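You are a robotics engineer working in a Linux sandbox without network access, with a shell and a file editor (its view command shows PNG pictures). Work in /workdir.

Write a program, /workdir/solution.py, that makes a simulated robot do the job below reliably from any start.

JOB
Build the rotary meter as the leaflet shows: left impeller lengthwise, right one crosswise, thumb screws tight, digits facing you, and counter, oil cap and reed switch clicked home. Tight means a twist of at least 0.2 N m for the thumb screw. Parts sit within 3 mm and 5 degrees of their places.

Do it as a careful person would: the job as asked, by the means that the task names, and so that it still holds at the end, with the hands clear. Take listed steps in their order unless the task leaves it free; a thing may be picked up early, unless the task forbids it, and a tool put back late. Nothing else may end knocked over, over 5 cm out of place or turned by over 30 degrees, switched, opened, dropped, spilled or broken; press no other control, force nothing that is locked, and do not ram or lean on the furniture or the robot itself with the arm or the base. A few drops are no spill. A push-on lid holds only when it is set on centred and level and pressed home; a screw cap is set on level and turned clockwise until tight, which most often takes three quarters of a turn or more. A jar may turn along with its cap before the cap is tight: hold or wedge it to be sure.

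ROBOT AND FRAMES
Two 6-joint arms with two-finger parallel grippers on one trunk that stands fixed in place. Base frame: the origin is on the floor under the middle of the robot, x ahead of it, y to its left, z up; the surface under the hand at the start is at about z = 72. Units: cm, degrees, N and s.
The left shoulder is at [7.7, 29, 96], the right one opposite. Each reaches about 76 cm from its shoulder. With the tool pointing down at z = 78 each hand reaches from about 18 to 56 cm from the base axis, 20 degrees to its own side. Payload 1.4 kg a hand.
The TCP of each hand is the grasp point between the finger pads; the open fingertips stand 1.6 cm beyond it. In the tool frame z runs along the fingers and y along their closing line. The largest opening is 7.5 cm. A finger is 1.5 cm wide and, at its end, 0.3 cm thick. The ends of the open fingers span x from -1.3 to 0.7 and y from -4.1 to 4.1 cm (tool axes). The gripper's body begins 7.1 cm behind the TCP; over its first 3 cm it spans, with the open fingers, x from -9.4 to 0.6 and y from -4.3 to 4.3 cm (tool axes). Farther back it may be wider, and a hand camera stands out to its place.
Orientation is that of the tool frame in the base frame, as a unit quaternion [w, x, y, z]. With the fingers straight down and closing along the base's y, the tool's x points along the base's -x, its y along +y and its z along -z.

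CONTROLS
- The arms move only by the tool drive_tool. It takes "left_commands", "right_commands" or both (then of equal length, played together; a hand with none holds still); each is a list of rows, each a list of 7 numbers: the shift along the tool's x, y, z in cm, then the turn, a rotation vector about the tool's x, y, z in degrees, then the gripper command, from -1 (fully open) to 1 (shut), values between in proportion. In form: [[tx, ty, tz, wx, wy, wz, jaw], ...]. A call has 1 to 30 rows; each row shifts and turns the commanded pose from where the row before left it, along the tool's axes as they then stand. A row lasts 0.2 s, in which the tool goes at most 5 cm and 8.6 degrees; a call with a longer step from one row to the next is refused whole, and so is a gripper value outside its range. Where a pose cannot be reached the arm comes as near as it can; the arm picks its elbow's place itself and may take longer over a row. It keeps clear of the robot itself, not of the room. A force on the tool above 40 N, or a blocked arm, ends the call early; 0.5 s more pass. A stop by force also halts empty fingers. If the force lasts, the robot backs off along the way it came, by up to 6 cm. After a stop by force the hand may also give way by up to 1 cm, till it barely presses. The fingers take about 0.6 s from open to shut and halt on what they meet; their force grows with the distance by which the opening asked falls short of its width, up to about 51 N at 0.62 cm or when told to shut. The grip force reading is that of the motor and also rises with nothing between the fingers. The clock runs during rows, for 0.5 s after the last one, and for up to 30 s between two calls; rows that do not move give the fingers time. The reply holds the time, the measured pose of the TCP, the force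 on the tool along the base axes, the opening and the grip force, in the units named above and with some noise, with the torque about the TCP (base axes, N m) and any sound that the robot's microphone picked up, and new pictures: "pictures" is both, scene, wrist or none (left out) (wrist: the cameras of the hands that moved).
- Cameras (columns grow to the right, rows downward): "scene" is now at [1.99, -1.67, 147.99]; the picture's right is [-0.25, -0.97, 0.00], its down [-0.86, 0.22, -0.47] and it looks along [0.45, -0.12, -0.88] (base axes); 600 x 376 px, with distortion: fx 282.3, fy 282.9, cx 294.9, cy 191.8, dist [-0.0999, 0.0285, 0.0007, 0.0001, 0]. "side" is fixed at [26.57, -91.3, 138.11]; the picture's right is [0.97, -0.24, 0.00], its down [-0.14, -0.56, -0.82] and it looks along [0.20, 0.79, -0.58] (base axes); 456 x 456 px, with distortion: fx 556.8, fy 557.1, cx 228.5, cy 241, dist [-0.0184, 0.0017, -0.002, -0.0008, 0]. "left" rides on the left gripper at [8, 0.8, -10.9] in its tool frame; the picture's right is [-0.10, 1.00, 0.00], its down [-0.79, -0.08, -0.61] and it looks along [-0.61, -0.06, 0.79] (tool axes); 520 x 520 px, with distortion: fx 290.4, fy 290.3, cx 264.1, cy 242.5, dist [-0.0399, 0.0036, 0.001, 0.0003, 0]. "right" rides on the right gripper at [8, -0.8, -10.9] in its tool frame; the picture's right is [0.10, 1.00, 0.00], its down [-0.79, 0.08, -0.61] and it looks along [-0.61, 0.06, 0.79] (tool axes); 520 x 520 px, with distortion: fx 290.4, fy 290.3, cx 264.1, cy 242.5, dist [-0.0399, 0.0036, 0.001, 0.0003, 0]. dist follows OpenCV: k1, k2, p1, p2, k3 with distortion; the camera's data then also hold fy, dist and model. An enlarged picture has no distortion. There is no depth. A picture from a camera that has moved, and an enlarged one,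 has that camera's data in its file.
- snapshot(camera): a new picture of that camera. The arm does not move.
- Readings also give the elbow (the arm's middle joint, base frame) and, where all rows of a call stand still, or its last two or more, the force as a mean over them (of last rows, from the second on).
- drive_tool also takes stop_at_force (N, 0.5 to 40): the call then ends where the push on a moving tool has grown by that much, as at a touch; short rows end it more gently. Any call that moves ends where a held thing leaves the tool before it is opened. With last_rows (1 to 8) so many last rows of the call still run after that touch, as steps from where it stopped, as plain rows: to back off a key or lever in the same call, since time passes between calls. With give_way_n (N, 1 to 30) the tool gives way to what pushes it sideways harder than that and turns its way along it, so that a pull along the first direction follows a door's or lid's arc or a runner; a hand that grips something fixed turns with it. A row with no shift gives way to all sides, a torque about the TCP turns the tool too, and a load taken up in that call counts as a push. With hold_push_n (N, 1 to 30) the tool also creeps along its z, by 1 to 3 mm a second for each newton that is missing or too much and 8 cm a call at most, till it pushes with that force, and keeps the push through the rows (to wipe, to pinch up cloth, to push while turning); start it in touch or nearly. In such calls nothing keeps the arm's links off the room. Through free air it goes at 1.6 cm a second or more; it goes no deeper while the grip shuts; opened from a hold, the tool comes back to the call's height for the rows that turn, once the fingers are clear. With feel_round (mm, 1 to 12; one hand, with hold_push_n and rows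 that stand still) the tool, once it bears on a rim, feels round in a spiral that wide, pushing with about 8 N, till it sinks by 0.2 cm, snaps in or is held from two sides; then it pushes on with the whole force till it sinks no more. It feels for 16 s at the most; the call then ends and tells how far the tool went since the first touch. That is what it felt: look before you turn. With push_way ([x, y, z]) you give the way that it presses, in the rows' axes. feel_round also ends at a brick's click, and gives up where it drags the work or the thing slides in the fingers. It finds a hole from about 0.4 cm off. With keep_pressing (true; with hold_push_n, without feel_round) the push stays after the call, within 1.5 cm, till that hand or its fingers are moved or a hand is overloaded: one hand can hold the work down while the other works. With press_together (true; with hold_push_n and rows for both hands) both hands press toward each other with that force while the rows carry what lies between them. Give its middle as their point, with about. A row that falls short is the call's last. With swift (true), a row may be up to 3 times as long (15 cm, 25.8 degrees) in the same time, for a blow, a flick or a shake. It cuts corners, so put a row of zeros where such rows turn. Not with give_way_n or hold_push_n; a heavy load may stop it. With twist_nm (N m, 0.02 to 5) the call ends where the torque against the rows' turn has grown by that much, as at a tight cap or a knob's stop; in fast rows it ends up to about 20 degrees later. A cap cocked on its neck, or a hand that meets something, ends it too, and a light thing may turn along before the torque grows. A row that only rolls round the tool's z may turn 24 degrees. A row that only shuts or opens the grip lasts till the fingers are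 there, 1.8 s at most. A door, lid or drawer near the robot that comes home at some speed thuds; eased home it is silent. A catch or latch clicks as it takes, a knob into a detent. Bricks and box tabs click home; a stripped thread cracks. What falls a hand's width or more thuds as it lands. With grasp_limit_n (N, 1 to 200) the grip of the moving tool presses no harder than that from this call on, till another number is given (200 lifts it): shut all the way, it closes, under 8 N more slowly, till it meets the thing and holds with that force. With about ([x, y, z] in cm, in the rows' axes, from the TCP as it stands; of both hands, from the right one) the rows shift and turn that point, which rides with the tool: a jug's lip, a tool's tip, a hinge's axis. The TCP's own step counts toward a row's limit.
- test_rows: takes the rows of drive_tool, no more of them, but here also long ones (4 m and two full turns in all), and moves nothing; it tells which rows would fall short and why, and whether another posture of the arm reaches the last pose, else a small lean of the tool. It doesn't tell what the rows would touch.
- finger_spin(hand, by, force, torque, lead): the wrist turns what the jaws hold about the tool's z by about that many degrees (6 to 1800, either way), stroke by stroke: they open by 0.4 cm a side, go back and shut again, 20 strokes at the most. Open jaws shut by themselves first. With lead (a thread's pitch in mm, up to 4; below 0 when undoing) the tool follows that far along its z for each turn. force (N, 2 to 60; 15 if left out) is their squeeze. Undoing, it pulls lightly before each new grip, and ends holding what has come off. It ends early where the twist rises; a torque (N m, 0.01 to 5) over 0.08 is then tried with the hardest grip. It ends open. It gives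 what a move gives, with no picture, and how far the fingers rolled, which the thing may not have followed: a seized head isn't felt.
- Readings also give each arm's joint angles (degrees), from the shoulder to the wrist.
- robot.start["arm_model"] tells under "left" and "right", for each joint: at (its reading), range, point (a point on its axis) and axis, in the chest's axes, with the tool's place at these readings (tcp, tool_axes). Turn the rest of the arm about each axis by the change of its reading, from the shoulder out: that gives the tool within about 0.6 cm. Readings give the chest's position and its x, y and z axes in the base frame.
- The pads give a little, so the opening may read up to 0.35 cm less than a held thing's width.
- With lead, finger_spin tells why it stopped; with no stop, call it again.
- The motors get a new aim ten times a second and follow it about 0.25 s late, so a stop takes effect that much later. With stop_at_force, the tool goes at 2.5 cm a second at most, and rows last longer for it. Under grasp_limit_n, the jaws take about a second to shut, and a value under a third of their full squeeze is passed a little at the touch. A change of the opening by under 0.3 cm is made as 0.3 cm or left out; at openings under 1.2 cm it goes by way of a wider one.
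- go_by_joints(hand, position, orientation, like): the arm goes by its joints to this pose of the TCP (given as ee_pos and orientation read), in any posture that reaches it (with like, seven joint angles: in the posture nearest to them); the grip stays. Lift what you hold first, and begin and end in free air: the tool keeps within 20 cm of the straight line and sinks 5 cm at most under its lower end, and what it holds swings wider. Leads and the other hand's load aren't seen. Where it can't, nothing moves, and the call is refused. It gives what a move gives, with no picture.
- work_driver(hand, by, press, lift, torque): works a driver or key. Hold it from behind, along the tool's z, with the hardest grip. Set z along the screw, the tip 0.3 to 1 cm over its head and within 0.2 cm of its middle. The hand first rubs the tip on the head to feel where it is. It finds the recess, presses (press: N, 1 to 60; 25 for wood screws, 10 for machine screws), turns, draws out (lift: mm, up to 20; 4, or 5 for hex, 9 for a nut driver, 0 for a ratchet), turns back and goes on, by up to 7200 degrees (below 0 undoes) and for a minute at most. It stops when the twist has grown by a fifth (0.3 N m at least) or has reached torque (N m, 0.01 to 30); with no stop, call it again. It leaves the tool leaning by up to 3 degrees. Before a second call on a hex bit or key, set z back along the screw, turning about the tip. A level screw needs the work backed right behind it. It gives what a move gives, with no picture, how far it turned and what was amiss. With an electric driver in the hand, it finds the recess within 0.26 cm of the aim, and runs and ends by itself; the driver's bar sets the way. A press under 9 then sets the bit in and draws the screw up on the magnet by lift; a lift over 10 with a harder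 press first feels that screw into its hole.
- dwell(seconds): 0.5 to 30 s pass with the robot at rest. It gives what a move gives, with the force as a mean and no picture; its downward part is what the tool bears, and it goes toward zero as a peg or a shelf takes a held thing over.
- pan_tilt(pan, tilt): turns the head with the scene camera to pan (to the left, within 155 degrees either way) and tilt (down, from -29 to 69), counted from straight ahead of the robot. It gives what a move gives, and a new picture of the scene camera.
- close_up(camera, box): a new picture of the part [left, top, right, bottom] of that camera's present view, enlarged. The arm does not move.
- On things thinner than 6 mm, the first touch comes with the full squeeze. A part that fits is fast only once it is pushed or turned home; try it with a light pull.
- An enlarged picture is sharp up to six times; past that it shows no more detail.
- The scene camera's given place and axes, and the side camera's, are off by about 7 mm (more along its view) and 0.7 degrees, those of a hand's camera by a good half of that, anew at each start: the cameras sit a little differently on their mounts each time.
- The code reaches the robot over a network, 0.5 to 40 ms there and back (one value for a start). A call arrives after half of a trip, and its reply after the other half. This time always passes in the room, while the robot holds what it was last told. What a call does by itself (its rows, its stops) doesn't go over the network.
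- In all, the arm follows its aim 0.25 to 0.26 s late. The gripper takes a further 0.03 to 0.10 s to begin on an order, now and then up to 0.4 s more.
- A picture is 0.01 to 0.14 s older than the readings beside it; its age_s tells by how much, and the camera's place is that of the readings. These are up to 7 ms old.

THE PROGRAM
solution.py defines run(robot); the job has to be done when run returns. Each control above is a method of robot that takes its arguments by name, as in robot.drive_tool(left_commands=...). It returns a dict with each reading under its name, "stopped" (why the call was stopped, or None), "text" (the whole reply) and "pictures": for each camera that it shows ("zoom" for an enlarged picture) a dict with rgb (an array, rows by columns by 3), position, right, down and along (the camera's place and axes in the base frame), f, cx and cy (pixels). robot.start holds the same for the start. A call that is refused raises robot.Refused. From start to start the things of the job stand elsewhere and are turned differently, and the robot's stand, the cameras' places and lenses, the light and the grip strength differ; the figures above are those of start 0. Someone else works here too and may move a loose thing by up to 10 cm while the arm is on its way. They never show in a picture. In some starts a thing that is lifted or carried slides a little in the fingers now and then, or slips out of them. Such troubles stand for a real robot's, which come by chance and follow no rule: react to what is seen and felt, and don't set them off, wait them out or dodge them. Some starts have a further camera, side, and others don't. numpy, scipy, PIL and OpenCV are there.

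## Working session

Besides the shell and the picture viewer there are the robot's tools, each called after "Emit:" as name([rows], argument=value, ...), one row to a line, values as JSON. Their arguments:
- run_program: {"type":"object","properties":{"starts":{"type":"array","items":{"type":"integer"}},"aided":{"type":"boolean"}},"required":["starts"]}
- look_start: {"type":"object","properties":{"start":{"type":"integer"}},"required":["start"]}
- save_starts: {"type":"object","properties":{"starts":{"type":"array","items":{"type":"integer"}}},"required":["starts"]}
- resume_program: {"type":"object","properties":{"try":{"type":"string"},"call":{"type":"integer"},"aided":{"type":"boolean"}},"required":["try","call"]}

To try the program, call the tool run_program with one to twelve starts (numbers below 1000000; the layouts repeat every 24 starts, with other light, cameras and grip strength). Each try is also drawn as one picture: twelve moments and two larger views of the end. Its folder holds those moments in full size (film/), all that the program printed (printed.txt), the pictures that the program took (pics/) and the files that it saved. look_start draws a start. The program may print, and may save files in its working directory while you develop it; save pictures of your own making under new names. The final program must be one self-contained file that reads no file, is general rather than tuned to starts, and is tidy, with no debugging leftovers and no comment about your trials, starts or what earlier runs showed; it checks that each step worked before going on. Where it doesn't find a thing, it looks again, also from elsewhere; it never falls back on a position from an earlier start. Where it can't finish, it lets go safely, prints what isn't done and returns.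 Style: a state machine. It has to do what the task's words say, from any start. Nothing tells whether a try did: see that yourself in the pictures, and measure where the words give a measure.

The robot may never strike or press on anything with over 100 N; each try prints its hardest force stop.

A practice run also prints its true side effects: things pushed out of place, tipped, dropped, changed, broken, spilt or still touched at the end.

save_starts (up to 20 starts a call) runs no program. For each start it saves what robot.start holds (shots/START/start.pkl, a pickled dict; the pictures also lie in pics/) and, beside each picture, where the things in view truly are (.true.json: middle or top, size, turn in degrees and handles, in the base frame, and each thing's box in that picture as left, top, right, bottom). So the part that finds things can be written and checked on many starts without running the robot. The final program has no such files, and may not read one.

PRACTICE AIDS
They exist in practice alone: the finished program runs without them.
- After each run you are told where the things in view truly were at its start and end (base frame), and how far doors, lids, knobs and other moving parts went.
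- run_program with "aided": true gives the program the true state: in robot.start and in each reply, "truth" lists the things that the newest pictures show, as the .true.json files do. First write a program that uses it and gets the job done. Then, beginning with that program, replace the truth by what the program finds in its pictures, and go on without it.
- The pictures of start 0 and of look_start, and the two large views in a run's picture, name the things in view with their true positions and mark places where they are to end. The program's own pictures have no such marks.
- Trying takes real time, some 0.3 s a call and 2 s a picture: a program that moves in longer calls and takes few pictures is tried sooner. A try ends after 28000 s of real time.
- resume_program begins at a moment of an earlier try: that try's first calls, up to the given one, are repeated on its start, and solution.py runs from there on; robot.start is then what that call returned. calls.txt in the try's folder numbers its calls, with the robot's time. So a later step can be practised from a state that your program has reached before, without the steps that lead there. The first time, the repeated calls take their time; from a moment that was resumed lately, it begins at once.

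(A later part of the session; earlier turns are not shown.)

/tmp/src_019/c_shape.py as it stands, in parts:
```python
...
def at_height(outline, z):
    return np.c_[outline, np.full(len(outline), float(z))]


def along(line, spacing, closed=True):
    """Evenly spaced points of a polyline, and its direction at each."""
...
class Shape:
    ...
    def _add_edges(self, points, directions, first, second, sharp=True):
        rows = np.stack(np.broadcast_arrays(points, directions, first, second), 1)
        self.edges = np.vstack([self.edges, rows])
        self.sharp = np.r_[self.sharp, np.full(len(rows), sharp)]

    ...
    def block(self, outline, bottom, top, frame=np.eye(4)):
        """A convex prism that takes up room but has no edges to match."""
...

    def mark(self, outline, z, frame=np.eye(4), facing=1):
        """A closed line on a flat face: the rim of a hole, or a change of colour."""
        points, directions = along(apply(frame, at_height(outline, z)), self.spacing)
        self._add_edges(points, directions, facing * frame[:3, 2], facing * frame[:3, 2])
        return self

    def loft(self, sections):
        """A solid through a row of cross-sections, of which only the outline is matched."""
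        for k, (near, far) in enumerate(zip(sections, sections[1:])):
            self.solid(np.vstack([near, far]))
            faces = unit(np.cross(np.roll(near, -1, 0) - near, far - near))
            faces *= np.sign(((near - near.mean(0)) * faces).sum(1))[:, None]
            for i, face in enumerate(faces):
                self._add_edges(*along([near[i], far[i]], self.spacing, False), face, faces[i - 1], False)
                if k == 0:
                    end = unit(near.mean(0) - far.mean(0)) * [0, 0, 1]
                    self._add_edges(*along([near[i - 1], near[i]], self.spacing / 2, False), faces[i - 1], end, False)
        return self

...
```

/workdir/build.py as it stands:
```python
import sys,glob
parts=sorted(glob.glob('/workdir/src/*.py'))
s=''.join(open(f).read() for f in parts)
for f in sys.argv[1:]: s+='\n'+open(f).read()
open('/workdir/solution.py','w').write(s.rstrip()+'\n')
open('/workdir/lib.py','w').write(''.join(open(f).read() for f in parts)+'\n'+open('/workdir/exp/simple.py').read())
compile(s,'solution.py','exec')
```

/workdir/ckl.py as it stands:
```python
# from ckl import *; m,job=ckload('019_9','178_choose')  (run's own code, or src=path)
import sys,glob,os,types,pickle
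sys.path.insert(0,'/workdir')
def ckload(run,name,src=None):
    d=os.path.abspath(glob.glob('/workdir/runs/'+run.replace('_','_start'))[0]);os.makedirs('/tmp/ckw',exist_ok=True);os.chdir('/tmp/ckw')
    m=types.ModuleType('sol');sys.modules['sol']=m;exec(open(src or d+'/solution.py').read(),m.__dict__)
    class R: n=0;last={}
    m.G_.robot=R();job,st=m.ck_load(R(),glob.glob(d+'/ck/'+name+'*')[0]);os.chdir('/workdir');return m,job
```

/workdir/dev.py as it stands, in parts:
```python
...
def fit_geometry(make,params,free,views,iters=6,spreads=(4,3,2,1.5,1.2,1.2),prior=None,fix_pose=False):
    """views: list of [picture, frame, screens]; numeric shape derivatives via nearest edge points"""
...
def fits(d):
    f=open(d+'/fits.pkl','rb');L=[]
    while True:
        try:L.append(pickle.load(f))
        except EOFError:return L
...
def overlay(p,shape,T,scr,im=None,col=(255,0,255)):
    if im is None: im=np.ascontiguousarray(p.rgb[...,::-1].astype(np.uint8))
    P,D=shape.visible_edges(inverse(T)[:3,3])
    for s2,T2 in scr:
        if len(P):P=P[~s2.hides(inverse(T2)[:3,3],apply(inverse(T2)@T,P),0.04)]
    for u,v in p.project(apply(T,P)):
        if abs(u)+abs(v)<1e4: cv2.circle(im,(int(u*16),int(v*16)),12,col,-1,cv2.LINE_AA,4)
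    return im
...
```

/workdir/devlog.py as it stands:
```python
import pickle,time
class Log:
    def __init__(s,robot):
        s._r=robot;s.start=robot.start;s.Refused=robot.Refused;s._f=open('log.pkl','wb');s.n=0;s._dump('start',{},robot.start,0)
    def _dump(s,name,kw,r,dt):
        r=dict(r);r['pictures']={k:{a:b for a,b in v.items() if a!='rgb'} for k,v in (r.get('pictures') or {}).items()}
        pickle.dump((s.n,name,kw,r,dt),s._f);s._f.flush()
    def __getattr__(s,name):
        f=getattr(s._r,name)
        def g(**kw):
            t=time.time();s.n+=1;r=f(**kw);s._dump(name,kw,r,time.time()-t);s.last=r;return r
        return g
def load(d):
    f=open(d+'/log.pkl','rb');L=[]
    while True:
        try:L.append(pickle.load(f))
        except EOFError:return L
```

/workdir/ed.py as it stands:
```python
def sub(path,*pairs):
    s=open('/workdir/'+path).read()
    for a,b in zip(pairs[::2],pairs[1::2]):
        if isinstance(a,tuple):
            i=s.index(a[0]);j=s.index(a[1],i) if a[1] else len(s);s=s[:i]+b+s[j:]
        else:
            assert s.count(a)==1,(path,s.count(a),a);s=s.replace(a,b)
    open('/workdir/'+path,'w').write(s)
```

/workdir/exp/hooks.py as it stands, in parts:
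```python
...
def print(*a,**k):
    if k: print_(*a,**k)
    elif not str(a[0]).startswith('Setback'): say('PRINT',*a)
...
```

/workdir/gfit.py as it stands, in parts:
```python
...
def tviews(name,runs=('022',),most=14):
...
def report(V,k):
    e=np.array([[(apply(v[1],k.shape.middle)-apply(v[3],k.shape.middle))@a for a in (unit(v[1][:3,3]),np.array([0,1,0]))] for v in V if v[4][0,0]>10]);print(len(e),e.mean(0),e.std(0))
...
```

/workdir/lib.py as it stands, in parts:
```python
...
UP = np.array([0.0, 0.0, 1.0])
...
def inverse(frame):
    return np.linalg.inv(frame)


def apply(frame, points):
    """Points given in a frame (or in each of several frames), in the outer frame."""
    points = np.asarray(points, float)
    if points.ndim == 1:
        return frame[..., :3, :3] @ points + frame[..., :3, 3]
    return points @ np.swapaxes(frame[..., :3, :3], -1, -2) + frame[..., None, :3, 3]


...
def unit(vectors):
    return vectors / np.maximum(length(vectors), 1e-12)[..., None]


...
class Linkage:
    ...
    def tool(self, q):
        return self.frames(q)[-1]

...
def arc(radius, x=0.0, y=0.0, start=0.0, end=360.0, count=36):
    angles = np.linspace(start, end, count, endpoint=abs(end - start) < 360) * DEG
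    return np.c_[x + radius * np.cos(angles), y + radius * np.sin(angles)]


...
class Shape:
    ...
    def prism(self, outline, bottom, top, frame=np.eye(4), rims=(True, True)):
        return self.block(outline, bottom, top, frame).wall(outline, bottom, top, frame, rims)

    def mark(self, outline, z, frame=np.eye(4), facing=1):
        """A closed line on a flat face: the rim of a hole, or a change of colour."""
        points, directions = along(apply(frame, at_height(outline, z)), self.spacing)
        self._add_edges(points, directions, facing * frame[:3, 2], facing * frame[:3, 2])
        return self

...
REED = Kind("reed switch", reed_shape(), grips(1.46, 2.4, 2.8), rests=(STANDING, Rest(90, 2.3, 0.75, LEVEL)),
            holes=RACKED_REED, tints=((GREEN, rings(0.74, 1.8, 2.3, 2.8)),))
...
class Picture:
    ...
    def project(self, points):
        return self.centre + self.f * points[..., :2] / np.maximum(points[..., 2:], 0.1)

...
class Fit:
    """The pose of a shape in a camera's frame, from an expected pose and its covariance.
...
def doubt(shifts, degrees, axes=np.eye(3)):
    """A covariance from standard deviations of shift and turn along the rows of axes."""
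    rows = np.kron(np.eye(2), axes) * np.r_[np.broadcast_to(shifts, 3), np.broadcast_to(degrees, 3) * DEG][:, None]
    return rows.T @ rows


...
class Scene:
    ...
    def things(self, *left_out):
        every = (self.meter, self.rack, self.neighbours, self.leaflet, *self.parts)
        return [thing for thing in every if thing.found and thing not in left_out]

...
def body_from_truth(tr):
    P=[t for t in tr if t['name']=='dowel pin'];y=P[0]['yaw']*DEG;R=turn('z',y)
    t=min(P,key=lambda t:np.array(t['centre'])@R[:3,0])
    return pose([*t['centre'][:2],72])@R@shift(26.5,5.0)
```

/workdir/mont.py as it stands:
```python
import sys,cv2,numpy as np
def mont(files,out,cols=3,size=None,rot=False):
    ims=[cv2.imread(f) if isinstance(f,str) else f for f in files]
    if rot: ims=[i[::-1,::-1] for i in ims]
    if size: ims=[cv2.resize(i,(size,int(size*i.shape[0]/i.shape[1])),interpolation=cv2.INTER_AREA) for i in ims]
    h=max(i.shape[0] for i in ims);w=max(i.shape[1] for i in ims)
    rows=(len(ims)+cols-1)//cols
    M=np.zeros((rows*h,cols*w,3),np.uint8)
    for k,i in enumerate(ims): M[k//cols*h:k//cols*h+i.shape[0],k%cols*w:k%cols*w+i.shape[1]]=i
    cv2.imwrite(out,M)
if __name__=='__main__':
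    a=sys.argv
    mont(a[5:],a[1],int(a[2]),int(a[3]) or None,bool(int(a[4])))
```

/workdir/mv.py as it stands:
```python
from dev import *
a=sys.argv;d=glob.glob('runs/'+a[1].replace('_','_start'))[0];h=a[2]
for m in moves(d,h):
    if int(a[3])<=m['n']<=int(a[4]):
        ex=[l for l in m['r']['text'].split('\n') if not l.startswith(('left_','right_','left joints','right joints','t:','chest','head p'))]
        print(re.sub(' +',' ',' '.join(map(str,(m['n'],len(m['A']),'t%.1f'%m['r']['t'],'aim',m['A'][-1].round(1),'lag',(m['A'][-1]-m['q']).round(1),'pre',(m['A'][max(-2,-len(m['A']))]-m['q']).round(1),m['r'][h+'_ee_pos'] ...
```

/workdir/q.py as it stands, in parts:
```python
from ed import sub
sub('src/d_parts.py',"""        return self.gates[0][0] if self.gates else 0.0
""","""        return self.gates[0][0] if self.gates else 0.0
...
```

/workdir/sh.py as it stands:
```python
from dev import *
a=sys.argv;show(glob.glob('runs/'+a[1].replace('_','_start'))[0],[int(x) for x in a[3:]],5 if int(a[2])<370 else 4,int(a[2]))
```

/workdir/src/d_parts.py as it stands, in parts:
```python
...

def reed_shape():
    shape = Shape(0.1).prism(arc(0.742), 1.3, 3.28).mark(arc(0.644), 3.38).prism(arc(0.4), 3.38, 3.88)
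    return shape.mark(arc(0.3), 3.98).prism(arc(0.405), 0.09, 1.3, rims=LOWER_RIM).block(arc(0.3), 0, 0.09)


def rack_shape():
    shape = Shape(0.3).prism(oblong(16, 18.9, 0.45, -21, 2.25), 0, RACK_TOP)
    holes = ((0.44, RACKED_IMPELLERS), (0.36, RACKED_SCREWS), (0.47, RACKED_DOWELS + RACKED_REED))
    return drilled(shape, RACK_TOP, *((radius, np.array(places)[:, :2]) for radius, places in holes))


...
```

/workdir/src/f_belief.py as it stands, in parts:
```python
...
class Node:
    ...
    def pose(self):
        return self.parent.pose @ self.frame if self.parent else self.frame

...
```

```bash
cd /workdir && cat src/f_belief.py | head -90; ls runs/025_start42/ck | tr '\n' ' '; cat > /tmp/t.py <<'EOF'
from ckl import *
import numpy as np,pickle
np.set_printoptions(precision=2,suppress=True)
from dev import fits,load
F={f['n']:f for f in fits('runs/025_start42')};L=load('runs/025_start42')
for n in(195,198,201,214):
    m,job=ckload('025_42','%d_choose'%n);s=job.scene;a=s.arms[1];p=[t for t in s.things() if t.kind.name=='head plate'][0]
    if n==195: o=a.offsets.copy();cf=a.camera.frame.copy();print(s.meter.pose[:3,3])
    print(n,a.offsets/m.DEG,a.play/m.DEG,p.pose[:3,3],(a.camera.pose@F[n]['frame'])[:3,3],(a.linkage.tool(a.q+o)@cf@F[n]['frame'])[:3,3],L[n-1][3].get('chest position'),L[n][3]['pictures']['zoom'].get('age_s'))
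EOF
./py /tmp/t.py
```

```text
# ---------------------------------------------------------------------------
# What is believed about arms, cameras and things: one Kalman filter over a tree of frames
# ---------------------------------------------------------------------------

def adjoint(frame):
    """Carries a small shift and turn from a frame's own axes to the outer ones."""
    result = np.zeros((6, 6))
    result[:3, :3] = result[3:, 3:] = frame[:3, :3]
    result[:3, 3:] = np.cross(frame[:3, 3], frame[:3, :3].T).T
    return result


def doubt(shifts, degrees, axes=np.eye(3)):
    """A covariance from standard deviations of shift and turn along the rows of axes."""
    rows = np.kron(np.eye(2), axes) * np.r_[np.broadcast_to(shifts, 3), np.broadcast_to(degrees, 3) * DEG][:, None]
    return rows.T @ rows


class Belief:
    def __init__(self):
        self.covariance = np.zeros((0, 0))
        self.corrections = []

    def add(self, covariance, correct):
        """Takes in six more unknowns; correct is called with each change of them."""
        size = len(self.covariance)
        self.covariance = block_diag(self.covariance, covariance)
        self.corrections.append(correct)
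        return slice(size, size + 6)

    def reset(self, slot, covariance, kept=0.0):
        self.covariance[slot] *= kept
        self.covariance[:, slot] *= kept
        self.covariance[slot, slot] += (1 - kept ** 2) * covariance

    def learn(self, rows, prior, step, information):
        """Updates by a fit that began with the covariance prior and moved by step."""
        spread = self.covariance @ rows.T
        change = spread @ np.linalg.solve(prior, step)
        self.covariance -= spread @ np.linalg.solve(np.eye(6) + information @ prior, information) @ spread.T
        self.covariance = (self.covariance + self.covariance.T) / 2
        for correct, part in zip(self.corrections, change.reshape(-1, 6)):
            correct(part)


class Node:
    """An uncertain frame that rides on a parent: another node, an arm, or with None the robot's base."""

    def __init__(self, belief, frame, covariance, parent=None):
        self.belief, self.frame, self.parent = belief, frame, parent
        self.slot = belief.add(covariance, self._correct)

    def _correct(self, step):
        self.frame = self.frame @ nudge(step)

    @property
    def pose(self):
        return self.parent.pose @ self.frame if self.parent else self.frame

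    def jacobian(self):
        rows = self.parent.jacobian() if self.parent else np.zeros((6, len(self.belief.covariance)))
        rows[:, self.slot] += adjoint(self.pose)
        return rows

    def jacobian_from(self, other):
        """How this frame, as seen from another, moves along its own axes with each unknown."""
        return adjoint(inverse(self.pose)) @ (self.jacobian() - (other.jacobian() if other else 0))

    def put(self, frame, covariance, parent=None):
        self.frame, self.parent = frame, parent
        self.belief.reset(self.slot, covariance)

    def loosen(self, covariance):
        self.belief.covariance[self.slot, self.slot] += covariance

    def hand_to(self, parent):
        """Changes the parent, and keeps the pose and all that is known about it."""
        change = np.eye(len(self.belief.covariance))
        change[self.slot] = self.jacobian_from(parent)
        self.belief.covariance = change @ self.belief.covariance @ change.T
        self.frame, self.parent = (inverse(parent.pose) @ self.pose if parent else self.pose), parent


class Thing(Node):
    def __init__(self, belief, kind):
        super().__init__(belief, np.eye(4), doubt(1, 1))
        self.kind, self.shape = kind, kind.shape
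        self.found = False
        self.built = None           # the place at which it sits
        self.doubtful = False       # it lies flat, and has been seen from afar only
120_choose.pkl 125_grasp.pkl 143_insert.pkl 153_choose.pkl 156_grasp.pkl 171_insert.pkl 195_choose.pkl 198_choose.pkl 201_choose.pkl 206_choose.pkl 211_choose.pkl 214_choose.pkl 219_choose.pkl 30_choose.pkl 33_grasp.pkl 47_insert.pkl 84_choose.pkl 88_grasp.pkl 97_insert.pkl [ 45.06 -16.31  71.89]
195 [-2.96  1.62 -1.3   6.41  2.18  0.04] [ 0.1  -0.07  0.01  0.07  0.02  0.08] [ 58.07 -44.19  71.8 ] [ 46.71 -21.02  76.67] [ 46.76 -21.12  76.64] None 0.039
198 [-2.99  1.67 -1.4   6.52  2.2  -0.06] [ 0.08 -0.01  0.06  0.14  0.07  0.04] [ 59.13 -45.36  71.8 ] [ 59.13 -45.36  71.8 ] [ 59.19 -45.51  71.82] [-0.01, -0.0, 96.01] 0.029
201 [-2.99  1.68 -1.4   6.52  2.2  -0.06] [ 0.05 -0.01  0.03  0.09  0.04  0.02] [ 59.93 -45.76  71.79] [ 59.93 -45.76  71.78] [ 60.06 -45.77  71.89] [-0.01, -0.0, 96.01] 0.045
214 [-2.98  1.7  -1.44  6.53  2.2  -0.04] [ 0.01  0.01 -0.01 -0.02  0.01 -0.  ] [ 58.84 -45.7   71.79] [ 58.83 -45.69  71.8 ] [ 58.79 -45.73  71.79] [-0.01, -0.0, 96.01] 0.021
```

```bash
cd /workdir && sed -n '/PLAN reed/,$p' runs/025_start56/out.txt | grep -v "\['stops so far: [0-9]'\]" | grep -vE "^\s#[0-9]+ r (cover|counter)" | cut -c1-170 | awk 'NR<=62 || /press|PLAN|SETB|TEXT|=|hand/' ; ./py mv.py 025_56 right 606 611 | cut -c1-170
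```

```text
PLAN reed switch -> reed switch right c8.0 w1.46 pinch [0. 0. 2.4] rel70 [42. 75. 48. 58. -25. -62.] [28. 24. 130. -42. -25. 10.]
	cpu 18
APPROACH #574 t922
	#579 r switch m0.57 n178 s1.9 [0.1 0.04 -0.08 3.58 0.95 0.96] 
GRASP #579 t956
	square x1 [0.66 0.48 -0.01]
	#582 r switch m0.50 n92 s3.1 [-0.12 0.2 0.22 0.39 -0. 0.11] 
	trim 1.2 x1 [-0.21 0.07] [-0.05 -0.08 0.04 0.2 -0.55 0.07] h1.65
	#584 r switch m0.66 n99 s2.3 [0. 0.02 0.14 -2.22 -0.6 -0.75] WIDE(0.57) 
	trim 1.2 x1 [-0.07 -0.01] [0.06 -0.09 0.01 -2.26 -0.85 0.05] h1.63
	#586 r switch m0.60 n116 s2.4 [-0.04 0.08 0.15 -0.35 -0.3 0.16] 
	trim 1.2 x0 [-0.01 -0.01] [-0.01 -0.01 0.01 -2.62 -1.09 0.18] h1.57
	#588 r switch m0.69 n97 s2.0 [-0.02 -0.1 0.25 -0.23 -0.1 0.14] 
	trim 0.0 x2 [0.1 -0.03] [0.04 -0. -0.01 -2.69 -0.94 -0.09] h0.12
	#591 r switch m0.72 n97 s1.5 [0.01 -0.04 0.22 -0.11 -0.16 0.03] 
	trim 0.0 x0 [0.03 -0.03] [0.03 -0.03 -0. -2.84 -1.04 -0.08] h0.05
LIFT #592 t971
	#594 r switch m0.76 n104 s1.6 [-0.06 -0.07 0.25 -0.62 -0.29 -0.57] 
	in hand [0.03 0.02 0.53 0.13 3.81 0.01] w 1.37 TRUE [-9.1 -2.2 3.3] foot 2.2 yaw 101 tilt 93 belief [-9.13 -2.29 3.34] yaw -74 tilt 92
CARRY #594 t973
	#597 r switch m0.75 n136 s1.2 [-0.15 -0. -0.05 -0.03 0.4 0.31] 
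INSERT #598 t981
	#600 r switch m0.70 n134 s0.8 [-0.11 -0. -0.03 0. 0.04 0.11] 
	trim 1.2 x4 [0.03 -0.11] [-0.03 0.05 0. -0.28 -0.1 0.27] h1.84
	#606 r switch m0.69 n135 s0.6 [-0.08 -0. -0.02 0. -0. 0.08] 
	trim 1.2 x0 [0. 0.] [0. 0. -0. -0.18 -0.08 0.05] h1.82
	= reed switch [0.07 0.02 0.57 0.1 0.15 -0.08] TRUE [-1.6 0.7 16.2] foot 14.2 yaw 68 tilt 0 belief [-1.55 0.68 16.1 ] yaw -170 tilt 1
PRESS #608 t992
	TEXT #609 t994 ['stops so far: 1', 'stopped in row 7 (right hand): the arm was blocked; the commanded pose is now the measured one']
SETBACK #609 t994 the right arm was stopped: stopped in row 7 (right hand): the arm was blocked; the commanded pose is now the measured one
RECOVER #609 t994
LIFT #609 t994
	#612 r switch m0.71 n135 s0.6 [-0.06 -0. -0.02 0.03 -0. 0. ] 
	in hand [0.08 0.01 0.45 -0.31 4.23 -0.12] w 1.37 TRUE [-1.7 0.5 18.4] foot 16.4 yaw 69 tilt 1 belief [-1.63 0.57 18.3 ] yaw -170 tilt 1
CARRY #612 t998
	#614 r switch m0.73 n135 s0.5 [-0.06 -0. -0.02 0. 0.08 -0.08] 
INSERT #615 t1000
	#617 r switch m0.71 n135 s0.4 [-0.03 -0. -0.01 -0. -0.07 0.07] 
	trim 1.2 x1 [-0.06 0.07] [-0.05 0.02 0.01 -0.16 0.34 0.08] h2.03
	#620 r switch m0.71 n135 s0.4 [-0.04 -0. -0.01 -0.01 -0.01 0.03] 
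	trim 1.2 x0 [-0.05 0.02] [-0.05 0.02 0.01 -0.16 0.38 0. ] h2.02
	press 3.0 2 #623 t1012 [-0.06 0.12 0.01] F [-1.3, -0.3, 6.0]
	#626 r switch m0.70 n135 s0.3 [-0.03 0. -0.01 0.01 -0. 0.05] 
	trim 1.2 x5 [0.06 -0.13] [0.02 0.01 -0.01 -0.58 0.66 -0.26] h1.91
	#633 r switch m0.71 n135 s0.3 [-0.03 -0. -0.01 0.01 0.01 0. ] 
	trim 1.2 x0 [0.08 -0.04] [0.08 -0.04 -0.01 -0.4 0.65 -0.43] h1.88
	= reed switch [-0. 0.02 0.45 0.35 -0.51 0.18] TRUE [-1.6 0.6 16.1] foot 14.1 yaw 69 tilt 1 belief [-1.53 0.59 15.98] yaw -170 tilt 1
PRESS #635 t1026
	TEXT #636 t1028 ['stops so far: 2', 'stopped in row 7 (right hand): the arm was blocked; the commanded pose is now the measured one']
SETBACK #636 t1028 the right arm was stopped: stopped in row 7 (right hand): the arm was blocked; the commanded pose is now the measured one
RECOVER #636 t1028
PUT_BACK #636 t1028
CHOOSE #642 t1043
PLAN reed switch -> reed switch right c5.7 w1.46 pinch [0. 0. 2.4] rel75 [42. 63. 73. 34. -24. -64.] [7. 29. 128. -46. 42. -13.]
APPROACH #642 t1043
	#645 r switch m0.62 n161 s0.9 [-0.03 -0.07 -0.06 -0.05 0.18 0.12] 
GRASP #645 t1049
	#647 r switch m0.74 n157 s1.6 [0. -0.12 0.05 0.1 -0.08 -0.2 ] 
	trim 1.7 x0 [0.06 -0.05] [0.06 -0.05 -0.01 0.97 -1.42 -0.03] h2.17
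	#649 r switch m0.71 n154 s1.5 [-0.08 0. 0.03 -0.03 0.28 -0.21] 
	trim 0.0 x2 [-0.05 -0.12] [-0.02 -0.03 0.02 1.16 0.97 -0.18] h0.25
	#652 r switch m0.71 n156 s1.2 [-0.01 0.05 0.02 0.04 0.06 -0.04] 
	in hand [-0.04 -0. 0.37 -0.53 -0.71 -0.19] w 1.36 TRUE [-8.9 -2.3 3.2] foot 2.1 yaw 100 tilt 94 belief [-8.9 -2.32 3.62] yaw -74 tilt 93
	press 3.0 2 #666 t1083 [0.08 0.08 0.11] F [1.9, 0.7, 4.5]
	press 3.0 2 #678 t1099 [0.06 -0. 0.08] F [1.1, 0.0, 5.1]
	press 3.0 2 #687 t1113 [0.06 0.06 0.11] F [0.2, -0.7, 5.3]
	press 3.0 2 #697 t1128 [0.06 0.03 0.12] F [2.4, -0.1, 4.3]
	press 3.0 2 #707 t1144 [-0.35 -0.24 -0.87] F [1.4, 0.5, 3.6]
	= reed switch [-0.25 -0.17 0.27 2.17 -2.1 -0.97] TRUE [-1.4 0.4 15.9] foot 13.8 yaw 126 tilt 4 belief [-1.31 0.29 15.79] yaw -111 tilt 3
	press 10 0.0 #708 t1146 [0.13 -0.12 0.01] F [1.8, 1.1, 11.4]
	TEXT #709 t1148 ['heard: snap', 'stops so far: 3', 'stopped in row 8 (right hand): the arm was blocked; the commanded pose is now the measured one']
SETBACK #709 t1148 the right arm was stopped: stopped in row 8 (right hand): the arm was blocked; the commanded pose is now the measured one
	in hand [0.04 0. 0.3 -0.5 -1.57 -0.27] w 1.36 TRUE [-1.3 0.4 16.2] foot 14.1 yaw 123 tilt 3 belief [-1. 0.24 15.9 ] yaw -114 tilt 3
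	TEXT #713 t1154 ['heard: pop', 'stops so far: 3']
SETBACK #715 t1154 the reed switch is not in the fingers as it was
	TEXT #716 t1161 ['heard: pop', 'stops so far: 3']
PLAN reed switch -> reed switch right c3.7 w1.46 pinch [0. 0. 2.4] rel75 [43. 69. 54. 49. -23. -64.] [37. 33. 113. -22. -62. 31.]
SETBACK #722 t1174 the reed switch is not where it was seen
608 8 t991.7 aim [ 28.3 24.8 132.6 -47.9 -28.8 10.9] lag [ 0. 1.2 -0.3 -1.3 0.1 -0.1] pre [ 0. 1.2 -0.3 -1.3 0.1 -0.1] [51.22, -13.94, 88.48] F [-2.9, 0.0, 3.4] 
609 7 t994.1 aim [ 28.3 28.2 136.1 -33.7 -26.5 10.9] lag [-0. 4.3 3.2 12.4 2.4 -0.1] pre [-0. 4.3 3.2 12.4 2.4 -0.1] [51.1, -13.94, 88.1] F [-0.2, -0.8, 0.1] ['stops so f
610 1 t994.8 aim [ 28.4 23.5 132.7 -46.7 -28.9 11. ] lag [ 0. -0.4 -0.1 -0.6 0.2 -0.1] pre [ 0. -0.4 -0.1 -0.6 0.2 -0.1] [51.13, -13.97, 88.14] F [0.1, -0.2, -0.8] ['stop
611 12 t997.7 aim [ 28.3 19.1 132.6 -43.9 -28.9 10.7] lag [-0. -0.5 -0.2 -0.1 -0.3 0. ] pre [ 0. -2.1 -0.2 1.2 1.2 -0.8] [51.1, -13.88, 90.68] F [0.1, 0.4, -0.9] ['stops 
```

```bash
cd /workdir && sed -n '/#652/,/#707/p' runs/025_start56/out.txt | grep -v "\['stops so far: [0-9]'\]" | cut -c1-130 | head -36; cat > tru.py <<'EOF'
from dev import *
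a=sys.argv;L=load(glob.glob('runs/'+a[1].replace('_','_start'))[0]);B=body_from_truth(L[0][3]['truth'])
for n in map(int,a[3:]): print(n,[(apply(inverse(B),t['centre']).round(2),t['tilt'],t['yaw']) for t in L[n][3].get('truth',[]) if t['name'] in a[2]])
EOF
./py tru.py 025_56 'reed switch counter' 665 677 686 696 706 707; ./py sh.py 025_56 400 652 657 658 663 664
```

```text
	#652 r switch m0.71 n156 s1.2 [-0.01 0.05 0.02 0.04 0.06 -0.04] 
	trim 0.0 x0 [-0.03 0.01] [-0.03 0.01 0.01 1.17 1.05 -0.18] h0.24
LIFT #656 t1064
	#658 r switch m0.75 n120 s1.7 [0.04 -0.1 0.03 -0.68 -0.42 0.4 ] 
	in hand [-0.04 -0. 0.37 -0.53 -0.71 -0.19] w 1.36 TRUE [-8.9 -2.3 3.2] foot 2.1 yaw 100 tilt 94 belief [-8.9 -2.32 3.62] yaw -74 
CARRY #658 t1067
	#660 r switch m0.70 n129 s1.5 [-0.08 -0.1 -0.05 -0.72 0.56 0.09] 
	#661 r cover m0.90 n76 s0.6 [0.04 0.03 0.03 -0.03 -0.05 0.1 ] 
	#661 r counter m0.84 n300 s2.3 [0.06 0.15 -0.03 -0.01 0.07 -0.06] 
INSERT #661 t1073
	#663 r switch m0.78 n108 s0.7 [-0.04 -0.06 -0.03 -0.06 0.02 0.21] 
	#664 r cover m0.92 n159 s1.6 [0.03 0.12 -0. 0.03 -0.04 0.22] 
	#664 r counter m0.81 n289 s1.9 [-0.01 0.05 -0.01 -0.05 0.14 0.09] 
	trim 1.2 x0 [0.03 0.04] [0.03 0.04 -0.01 -0.01 -0.33 -0.26] h1.71
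	press 3.0 2 #666 t1083 [0.08 0.08 0.11] F [1.9, 0.7, 4.5]
	#669 r switch m0.69 n130 s0.5 [-0.04 -0.04 -0.02 -0. 0.03 0.11] 
	#670 r cover m0.90 n149 s2.4 [0.13 0.19 0.03 0.04 -0.08 0.09] 
	#670 r counter m0.81 n290 s2.1 [0.04 0.09 -0.03 -0.04 0.15 -0.05] 
	trim 1.2 x1 [0. 0.15] [0.03 0.06 -0.01 -0.58 0.25 -0.1 ] h2.30
	#672 r switch m0.67 n130 s0.6 [-0.04 -0.04 -0.02 -0.03 0.06 -0. ] 
	#673 r cover m0.90 n145 s2.4 [0.11 -0.03 -0. -0.05 -0.01 -0.2 ] 
	#673 r counter m0.80 n290 s1.4 [0.02 0.04 -0.02 -0.02 0.17 -0.08] 
	trim 1.2 x1 [0.11 0.02] [0.05 -0.02 -0.01 -0.86 0.35 -0.18] h2.51
	#675 r switch m0.66 n130 s0.7 [-0.04 -0.05 -0.03 -0.05 0.07 0. ] 
	#676 r cover m0.89 n131 s1.1 [0.01 0.06 0.01 0.05 0.05 -0.03] 
	#676 r counter m0.79 n289 s1.3 [-0. 0.03 -0.01 -0.01 0.14 -0.02] 
	trim 1.2 x0 [0.04 0.03] [0.04 0.03 -0.01 -0.79 0.4 -0.15] h2.49
	press 3.0 2 #678 t1099 [0.06 -0. 0.08] F [1.1, 0.0, 5.1]
	#681 r switch m0.66 n130 s0.6 [-0.04 -0.05 -0.02 -0.04 0.06 0. ] 
	#682 r cover m0.91 n149 s2.3 [0.04 0.21 0.01 0.05 0.02 0.13] 
	#682 r counter m0.81 n284 s1.8 [0.02 0.06 -0.02 -0.12 0.11 -0.01] 
	trim 1.2 x1 [-0.08 0.11] [-0.06 -0. 0.01 -1.17 1.3 0.27] h2.30
	#684 r switch m0.68 n130 s0.6 [-0.03 -0.04 -0.02 -0.05 0.06 0.06] 
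	#685 r cover m0.91 n147 s1.3 [0.09 0.04 0.01 -0.03 -0.04 -0.08] 
	#685 r counter m0.80 n284 s1.4 [0.01 0.03 -0.01 -0.08 0.13 -0.02] 
	trim 1.2 x0 [-0.02 0.01] [-0.02 0.01 0. -1.18 1.28 0.19] h2.28
665 [(array([-1.6,  0. , 13.1]), 0, -90.0), (array([-1.9,  1. , 16.9]), 2, 38.0)]
677 [(array([-1.6,  0. , 13.1]), 0, -90.0), (array([-1.8,  1. , 16.9]), 3, 37.0)]
686 [(array([-1.6,  0. , 13.1]), 0, -90.0), (array([-1.8,  0.9, 16.9]), 4, 37.0)]
696 [(array([-1.6,  0.1, 13.1]), 0, -90.0), (array([-1.8,  1. , 16.9]), 4, 37.0)]
706 [(array([-1.6,  0.1, 13.1]), 0, -90.0), (array([-1.7,  0.7, 16.9]), 5, 37.0)]
707 [(array([-1.5, -0.1, 13.1]), 0, -90.0), (array([-1.4,  0.4, 15.9]), 4, 36.0)]Traceback (most recent call last):
  File "/workdir/sh.py", line 2, in <module>
    a=sys.argv;show(glob.glob('runs/'+a[1].replace('_','_start'))[0],[int(x) for x in a[3:]],5 if int(a[2])<370 else 4,int(a[2]))
               ~~~~^^^^^^^^^^^^^^^^^^^^^^^^^^^^^^^^^^^^^^^^^^^^^^^^^^^^^^^^^^^^^^^^^^^^^^^^^^^^^^^^^^^^^^^^^^^^^^^^^^^^^^^^^^^^^^
  File "/workdir/dev.py", line 103, in show
    p=pic(zoomfiles(d)[n]);im=np.ascontiguousarray(p.rgb[...,::-1].astype(np.uint8))
          ~~~~~~~~~~~~^^^
KeyError: 657
```

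View /tmp/m.png

```text
The path /tmp/m.png does not exist. Please provide a valid path.
```

```bash
cd /workdir && ./py sh.py 025_56 400 652 658 663 672; sed -n '/^class Fit/,/^class Patch/p' src/e_picture.py
```

```text
class Fit:
    """The pose of a shape in a camera's frame, from an expected pose and its covariance.

    screens lists the (shape, frame) pairs that may hide it. match is the share of its visible
    edges that the picture bears out, and information what the picture tells about the pose.
    """

    FEWEST_POINTS = 14

    def __init__(self, picture, shape, expected, covariance, screens=(), spins=(0,)):
        self.picture, self.shape, self.expected, self.screens = picture, shape, expected, screens
        self.stiffness = np.linalg.inv(covariance + 1e-8 * np.eye(6))
        self.frame, self.match, self.count, self.information = expected, 0.0, 0, np.zeros((6, 6))
        self.merit = -np.inf
        self.scale = picture.f / max(length(apply(expected, shape.corners.mean(0))), 1)
        for spin in spins:
            for frame, spread in self._first_guesses(expected @ turn("z", spin), covariance):
                self._refine(frame, spread)

    @property
    def surprise(self):
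        """How many standard deviations the pose lies from the expected one."""
        return self._surprise(self.frame)

    def _surprise(self, frame):
        step = step_of(inverse(self.expected) @ frame)
        return np.sqrt(step @ self.stiffness @ step)

    def _edges(self, frame):
        points, directions = self.shape.visible_edges(inverse(frame)[:3, 3])
        seen = apply(frame, points)
        shown = self.picture.holds(self.picture.project(seen))
        seen -= 0.2 * unit(seen)
        for shape, place in self.screens:
            local = inverse(place)
            shown[shown] = ~shape.hides(local[:3, 3], apply(local, seen[shown]), 0.04)
        return points[shown], directions[shown]

    def _first_guesses(self, frame, covariance):
        """Poses to refine, found by sliding outlines over the picture, with their doubt in pixels.

        Where the pose is very doubtful, outlines are drawn for a grid of poses: along the two ways that slide
        the outline, and the two that bend it most.
        """
        picture = self.picture
        points, directions = self._edges(frame)
        if len(points) < self.FEWEST_POINTS:
            return []
        self.count = max(self.count, len(points))
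        pixels, normals = picture.outline(frame, points, directions)
        slide = np.array([picture.sensitivity(frame, points, np.tile(axis, (len(points), 1))).mean(0)
                          for axis in np.eye(2)])
        root = np.linalg.cholesky(covariance + 1e-9 * np.eye(6))
        _, slides, axes = np.linalg.svd(slide @ root)
        sliding, others = np.split(axes @ root.T, [2])
        rows = picture.sensitivity(frame, points, normals) / np.sqrt(len(points))
        _, bends, axes = np.linalg.svd(rows @ others.T, full_matrices=False)
        ways = np.vstack([sliding, axes[:2] @ others])
        strides = np.maximum(np.r_[80 / slides, 4.5 / bends[:2]], (1.7, 1.7, 1, 1))
        reach = min(3.5, 0.6 * strides[0]) * slides[0] + 3
        bending = min(length(bends), 0.8 * strides[2] * bends[0])
        grain = int(np.clip(min(0.7 * bending, np.ptp(pixels, axis=0).max() / 30), 1 + (reach > 80), 8))
        grid = [mix for mix in np.array(list(itertools.product(range(-3, 4), repeat=4))) * strides
                if mix @ mix < 3.8 ** 2]
        every = 1 + 2 * (len(grid) * len(points) > 20000)
        guesses = []
        for mix in grid:
            trial = frame @ nudge(mix @ ways)
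            outline = picture.outline(trial, points[::every], directions[::every])
            guesses += [(score, trial, move) for move, score in zip(*picture.best_shifts(*outline, reach, grain, 4))]
        gain = sliding.T @ np.linalg.inv(slide @ sliding.T)
        return [(trial @ nudge(gain @ move), np.clip(bending, 1.5 * grain, 3 * grain))
                for _, trial, move in sorted(guesses, key=lambda guess: -guess[0])[:4 + 2 * (len(grid) > 1)]]

    def _refine(self, frame, spread):
        picture = self.picture
        finest = max(0.8, 0.012 * self.scale)
        for k, blur in enumerate(np.r_[np.geomspace(max(spread, finest), finest, 8), finest, finest]):
            if k % 3 == 0:
                points, directions = self._edges(frame)
                if len(points) < self.FEWEST_POINTS:
                    return
            pixels, normals = picture.outline(frame, points, directions)
            misses, clear = picture.nearest_edges(pixels, normals, 1.3 * blur)
            rows = picture.sensitivity(frame, points, normals)
            strayed = step_of(inverse(self.expected) @ frame)
            step = np.zeros(6)
            for _ in range(3):
                weights = clear / (1 + ((misses - rows @ step) / blur) ** 2) ** 2 / blur ** 2
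                information = rows.T @ (weights[:, None] * rows)
                step = np.linalg.solve(information + self.stiffness,
                                       rows.T @ (weights * misses) - self.stiffness @ strayed)
            frame = frame @ nudge(step)
        support = clear * np.exp(-0.5 * ((misses - rows @ step) / finest) ** 2)
        match = support @ picture.shares(normals) * min(1, len(points) / (0.7 * self.count))
        merit = match - 0.004 * self._surprise(frame) ** 2
        if merit > self.merit:
            self.frame, self.match, self.merit = frame, match, merit
            self.information = information * min(1, 100 / len(points))


Find = collections.namedtuple("Find", "score frame rest")


def best_first(finds):
    return sorted(finds, key=lambda find: -find.score)


@dataclass
class Patch:
```

View /tmp/m.png

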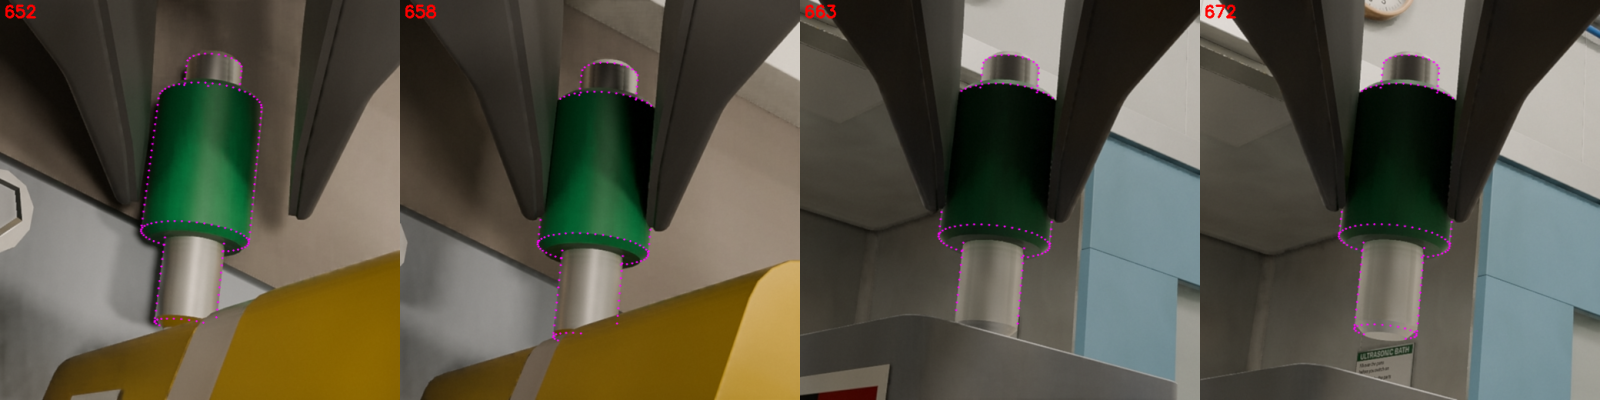

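```bash
cd /workdir && cat gfit.py bias.py; grep -n "def fit_geometry" -A28 dev.py
```

```text
from dev import *
def tviews(name,runs=('022',),most=14):
    V=[];k=KIND[name]
    for d in sorted(sum([glob.glob('runs/%s_*'%r) for r in runs],[])):
        L={l[0]:l for l in load(d)};B=body_from_truth(L[0][3]['truth']);W=[];zf=zoomfiles(d)
        for f in fits(d):
            body=[T for n,T,w in f['scr'] if n=='meter body']
            if f['name']!=name or not body or f['cam']=='scene' or f['match']<.5: continue
            M=inverse(body[0]);mid=apply(M@f['frame'],k.shape.middle)
            c=[apply(inverse(B),t['centre']) for t in L[f['n']][3].get('truth',[]) if t['name']==k.name]
            if not c: continue
            c=min(c,key=lambda c:length(c-mid));near=length(mid[:2])<7
            W.append((f,body[0]@pose(c-mid)@M@f['frame'],np.diag([1,1,1,0,0,0])*(1/.08**2 if near else 1/.5**2)))
        for f,T,H in W[::1+len(W)//most]: V.append([pic(zf[f['n']]),f['frame'],screens_of(f),T,H])
    return V
def report(V,k):
    e=np.array([[(apply(v[1],k.shape.middle)-apply(v[3],k.shape.middle))@a for a in (unit(v[1][:3,3]),np.array([0,1,0]))] for v in V if v[4][0,0]>10]);print(len(e),e.mean(0),e.std(0))
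if __name__=='__main__':
  if sys.argv[1]=='reed':
    def mk(R,z0,z1,rb,zt,r1,z2,r2,z3,r0,zc):
        return Shape(.1).prism(arc(R),z0,z1).mark(arc(rb),zt).prism(arc(r1),zt,z2).mark(arc(r2),z3).prism(arc(r0),zc,z0,rims=LOWER_RIM)
    P=dict(R=.745,z0=1.35,z1=3.3,rb=.65,zt=3.4,r1=.4,z2=3.9,r2=.31,z3=4.,r0=.4,zc=.14);V=tviews('reed switch');report(V,REED)
    for i in range(2): fit_geometry(mk,P,list(P),V,spreads=(3,2,1.5,1.2));report(V,REED)
  if sys.argv[1]=='cap':
    def mk(R,z0,z1,rt,h,Rr): return Shape(.1).block(arc(R),z0,z1).wall(arc(R),z0,z0+.25,rims=LOWER_RIM).wall(arc(Rr),.35,1.5,rims=NO_RIM).wall(arc(R),z1,z1,rims=UPPER_RIM).mark(arc(rt),h)
    P=dict(R=.9,z0=0,z1=1.68,rt=.78,h=1.8,Rr=.93);V=tviews('oil cap',('022','019'));report(V,CAP)
    for i in range(2): fit_geometry(mk,P,list(P),V,spreads=(3,2,1.5,1.2));report(V,CAP)
from dev import *
import collections
R=collections.defaultdict(list)
for d in glob.glob('runs/%s_*'%sys.argv[1]):
    L={l[0]:l for l in load(d)};B=body_from_truth(L[0][3]['truth']);cnt=collections.Counter()
    for f in fits(d):
        k=KIND.get(f['name']);body=[T for n,T,w in f['scr'] if n=='meter body']
        if not k or not k.grips or not body or f['cam']=='scene' or f['match']<.4 or (len(sys.argv)>2 and sys.argv[2] not in k.name): continue
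        key=k.name,f['w'] is not None
        M=inverse(body[0]);mid=apply(M@f['frame'],k.shape.middle)
        if length(mid[:2])>7: continue
        c=[apply(inverse(B),t['centre']) for t in L[f['n']][3].get('truth',[]) if t['name']==k.name]
        if not c or cnt[key]>11: continue
        cnt[key]+=1
        c=min(c,key=lambda c:length(c-mid));p=pic(zoomfiles(d)[f['n']])
        g=Fit(p,k.shape,f['frame'],doubt(.25,2.5),screens_of(f),k.spins)
        m2=apply(M@g.frame,k.shape.middle);s=unit(mid-M[:3,3]);up=unit(UP-s*s[2]);side=np.cross(s,up)
        R[key].append([g.match,(m2-c)@s/length(mid-M[:3,3])*100,(mid-c)@s,(mid-c)@up,(mid-c)@side,(mid-c)@unit(s*[1,1,0])])
for k,v in sorted(R.items()): print(k,len(v),np.median(v,0),np.std(v,0))
35:def fit_geometry(make,params,free,views,iters=6,spreads=(4,3,2,1.5,1.2,1.2),prior=None,fix_pose=False):
36-    """views: list of [picture, frame, screens]; numeric shape derivatives via nearest edge points"""
37-    from scipy.spatial import cKDTree
38-    for it in range(iters):
39-        sh=make(**params);alts=[make(**{**params,k:params[k]+0.01}) for k in free];n=len(free)
40-        H=np.eye(n)*4;g=np.zeros(n);store=[];sp=spreads[min(it,len(spreads)-1)];res=[]
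41-        for v in views:
42-            p,T=v[:2];eye=inverse(T)[:3,3];P,D=sh.visible_edges(eye);ok=p.holds(p.project(apply(T,P)))
43-            for s2,T2 in v[2]: ok&=~s2.hides(inverse(T2)[:3,3],apply(inverse(T2)@T,P),0.1)
44-            P,D=P[ok],D[ok];px_,nr=p.outline(T,P,D);m,c=p.nearest_edges(px_,nr,sp*1.3);J=p.sensitivity(T,P,nr);G=np.zeros((len(P),n))
45-            for k,a in enumerate(alts):
46-                if len(a.edges)==len(sh.edges): A=a.edges[cKDTree(sh.edges[:,0]).query(P)[1],0]
47-                else:
48-                    A,DA=a.facing_edges(eye);i=cKDTree(np.c_[A,DA*.3]).query(np.c_[P,D*.3])[1];t=unit(D+DA[i]);A=A[i]-t*((A[i]-P)*t).sum(1)[:,None]
49-                G[:,k]=(np.clip((A-P)/0.01,-2,2)*J[:,:3]).sum(1)
50-            w=c/(1+(m/sp)**2)**2;Hp=J.T@(w[:,None]*J)+np.eye(6)*1e-1;gp=J.T@(w*m)
51-            if len(v)>3: Hp=Hp+v[4];gp=gp-v[4]@step_of(inverse(v[3])@T)
52-            if fix_pose: Hp=Hp+1e12*np.eye(6)
53-            X=G.T@(w[:,None]*J);Hi=np.linalg.inv(Hp)
54-            H+=G.T@(w[:,None]*G)-X@Hi@X.T;g+=G.T@(w*m)-X@Hi@gp;store.append((Hi,gp,X));res.append((c*np.exp(-.5*m**2)).mean())
55-        d=np.linalg.solve(H,g)
56-        for k,x in zip(free,d):params[k]+=x
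57-        for v,(Hi,gp,X) in zip(views,store): v[1]=v[1]@nudge(Hi@(gp-X.T@d))
58-    sd=np.sqrt(np.diag(np.linalg.inv(H)))
59-    print('match %.2f'%np.mean(res),', '.join('%s=%.3f'%(k,params[k])+('?' if s>0.02 else '') for k,s in zip(free,sd)))
60-    return params
61-def raw(path):
62-    d=json.load(open(path[:-4]+'.json'));d['rgb']=cv2.imread(path)[...,::-1];return d
63-def survey(s):
```

```bash
cd /workdir && python3 build.py && cat > /tmp/t.py <<'EOF'
from gfit import *
def mk(R,z0,z1,rb,zt,zb,r1,z2,r2,z3,r0,zc,rc):
    return Shape(.1).prism(arc(R),z0,z1).mark(arc(rb),zt).mark(arc(rb),zb,facing=-1).prism(arc(r1),zt,z2).mark(arc(r2),z3).prism(arc(r0),zc,zb).mark(arc(rc),0,facing=-1)
P=dict(R=.745,z0=1.45,z1=3.28,rb=.64,zt=3.4,zb=1.33,r1=.4,z2=3.88,r2=.3,z3=4.,r0=.4,zc=.13,rc=.29);V=tviews('reed switch',('022','025'),14);report(V,REED);print(len(V))
for i in range(3): fit_geometry(mk,P,list(P),V,spreads=(5,4,3,2,1.5,1.2) if i<2 else (2,1.5,1.2));report(V,REED)
from mont import mont
W=sorted(V,key=lambda v:unit(inverse(v[1])[:3,3])[2]);ims=[]
for v in [W[i] for i in (0,6,12,len(W)//2)]:
    im=overlay(v[0],mk(**P),v[1],v[2]);c=v[0].project(apply(v[1],[[0,0,2.]]))[0].astype(int);r=int(2.5*v[0].f/v[1][2,3]);ims.append(cv2.resize(im[max(c[1]-r,0):c[1]+r,max(c[0]-r//2,0):c[0]+r//2],(300,600)))
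mont(ims,'/tmp/m.png',4)
EOF
./py /tmp/t.py
```

```text
47 [-0.09 -0.06] [0.11 0.06]
80
match 0.74 R=0.740, z0=1.330, z1=3.310, rb=0.643, zt=3.413, zb=1.325, r1=0.397, z2=3.908, r2=0.299, z3=4.008, r0=0.407, zc=0.127, rc=0.274
47 [-0.   -0.07] [0.07 0.07]
match 0.79 R=0.739, z0=1.295, z1=3.286, rb=0.643, zt=3.389, zb=1.325, r1=0.398, z2=3.885, r2=0.299, z3=3.985, r0=0.408, zc=0.125, rc=0.278
47 [-0.   -0.05] [0.08 0.07]
match 0.81 R=0.740, z0=1.292, z1=3.282, rb=0.643, zt=3.385, zb=1.325?, r1=0.398, z2=3.881, r2=0.299, z3=3.981, r0=0.409, zc=0.128, rc=0.277
47 [-0.   -0.04] [0.08 0.07]
```

View /tmp/m.png

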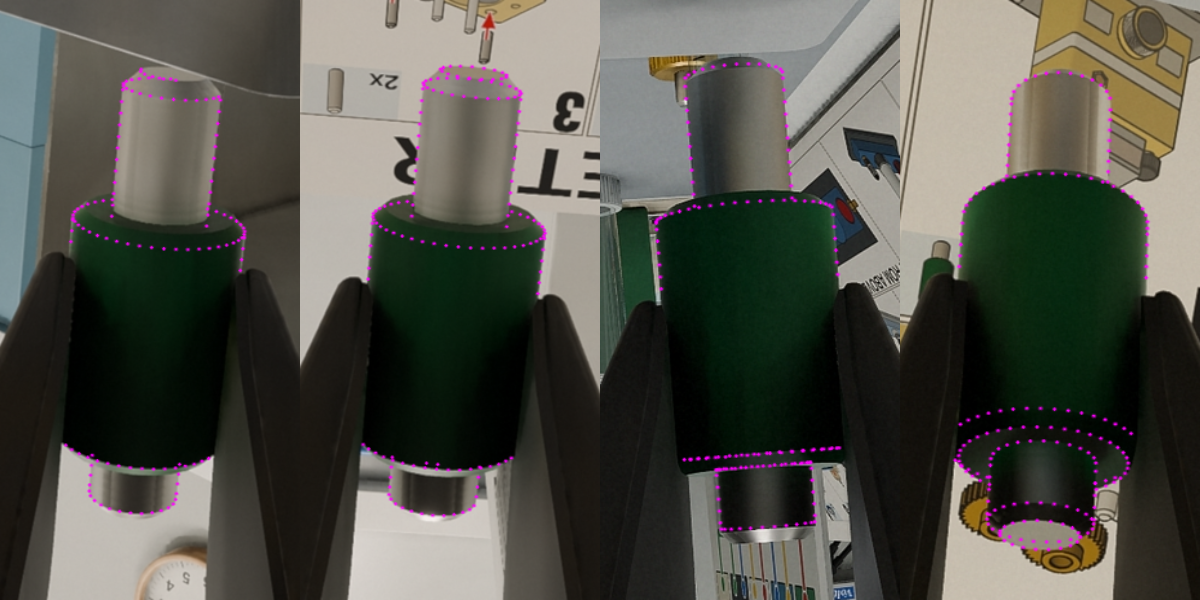

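```bash
cd /workdir && cat > /tmp/e.py <<'EOF'
from ed import sub
sub('src/c_shape.py',('    def mark(self','    def loft(self'),'''    def mark(self, outline, z, frame=np.eye(4)):
        """A closed line on a flat face: the rim of a hole, or a change of colour."""
        points, directions = along(apply(frame, at_height(outline, z)), self.spacing)
        self._add_edges(points, directions, frame[:3, 2], frame[:3, 2])
        return self

    def bevel(self, radius, z, facing):
        """The small rim of a chamfer, round a face that looks up (1) or down (-1)."""
        points, directions = along(at_height(arc(radius), z), self.spacing)
        self._add_edges(points, directions, np.cross(directions, UP) + facing * UP, facing * UP)
        return self

''')
sub('src/d_parts.py',('def reed_shape','def rack_shape'),'''def reed_shape():
    shape = Shape(0.1).block(arc(0.28), 0, 0.12).bevel(0.28, 0, -1).prism(arc(0.405), 0.125, 1.2)
    shape.bevel(0.643, 1.2, -1).block(arc(0.643), 1.2, 3.39).prism(arc(0.74), 1.295, 3.29).bevel(0.643, 3.39, 1)
    return shape.prism(arc(0.4), 3.39, 3.885).bevel(0.3, 3.985, 1)


''')
EOF
grep -n "facing=" src/*.py | cut -c1-80; ./py /tmp/e.py && python3 build.py && cat > /tmp/t.py <<'EOF'
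from gfit import *
V=tviews('reed switch',('022','025'),14);R=[]
for v in V:
    if v[4][0,0]<10: continue
    g=Fit(v[0],REED.shape,v[1],doubt(.25,2.5),v[2]);mid=lambda T:apply(T,REED.shape.middle)
    R.append([unit(inverse(v[1])[:3,3])[2],g.match,(mid(g.frame)-mid(v[3]))@unit(v[1][:3,3]),(mid(v[1])-mid(v[3]))@unit(v[1][:3,3])])
R=np.array(R)
for a,b in((-1,-.1),(-.1,.3),(.3,1)): s=R[(R[:,0]>a)&(R[:,0]<b)];print(len(s),s.mean(0),s.std(0))
EOF
./py /tmp/t.py
```

```text
src/c_shape.py:88:    def mark(self, outline, z, frame=np.eye(4), facing=1):
7 [-0.19  0.78 -0.06 -0.16] [0.02 0.02 0.08 0.14]
3 [ 0.29  0.86  0.09 -0.15] [0.   0.02 0.04 0.06]
37 [ 0.57  0.85  0.   -0.07] [0.17 0.03 0.07 0.09]
```

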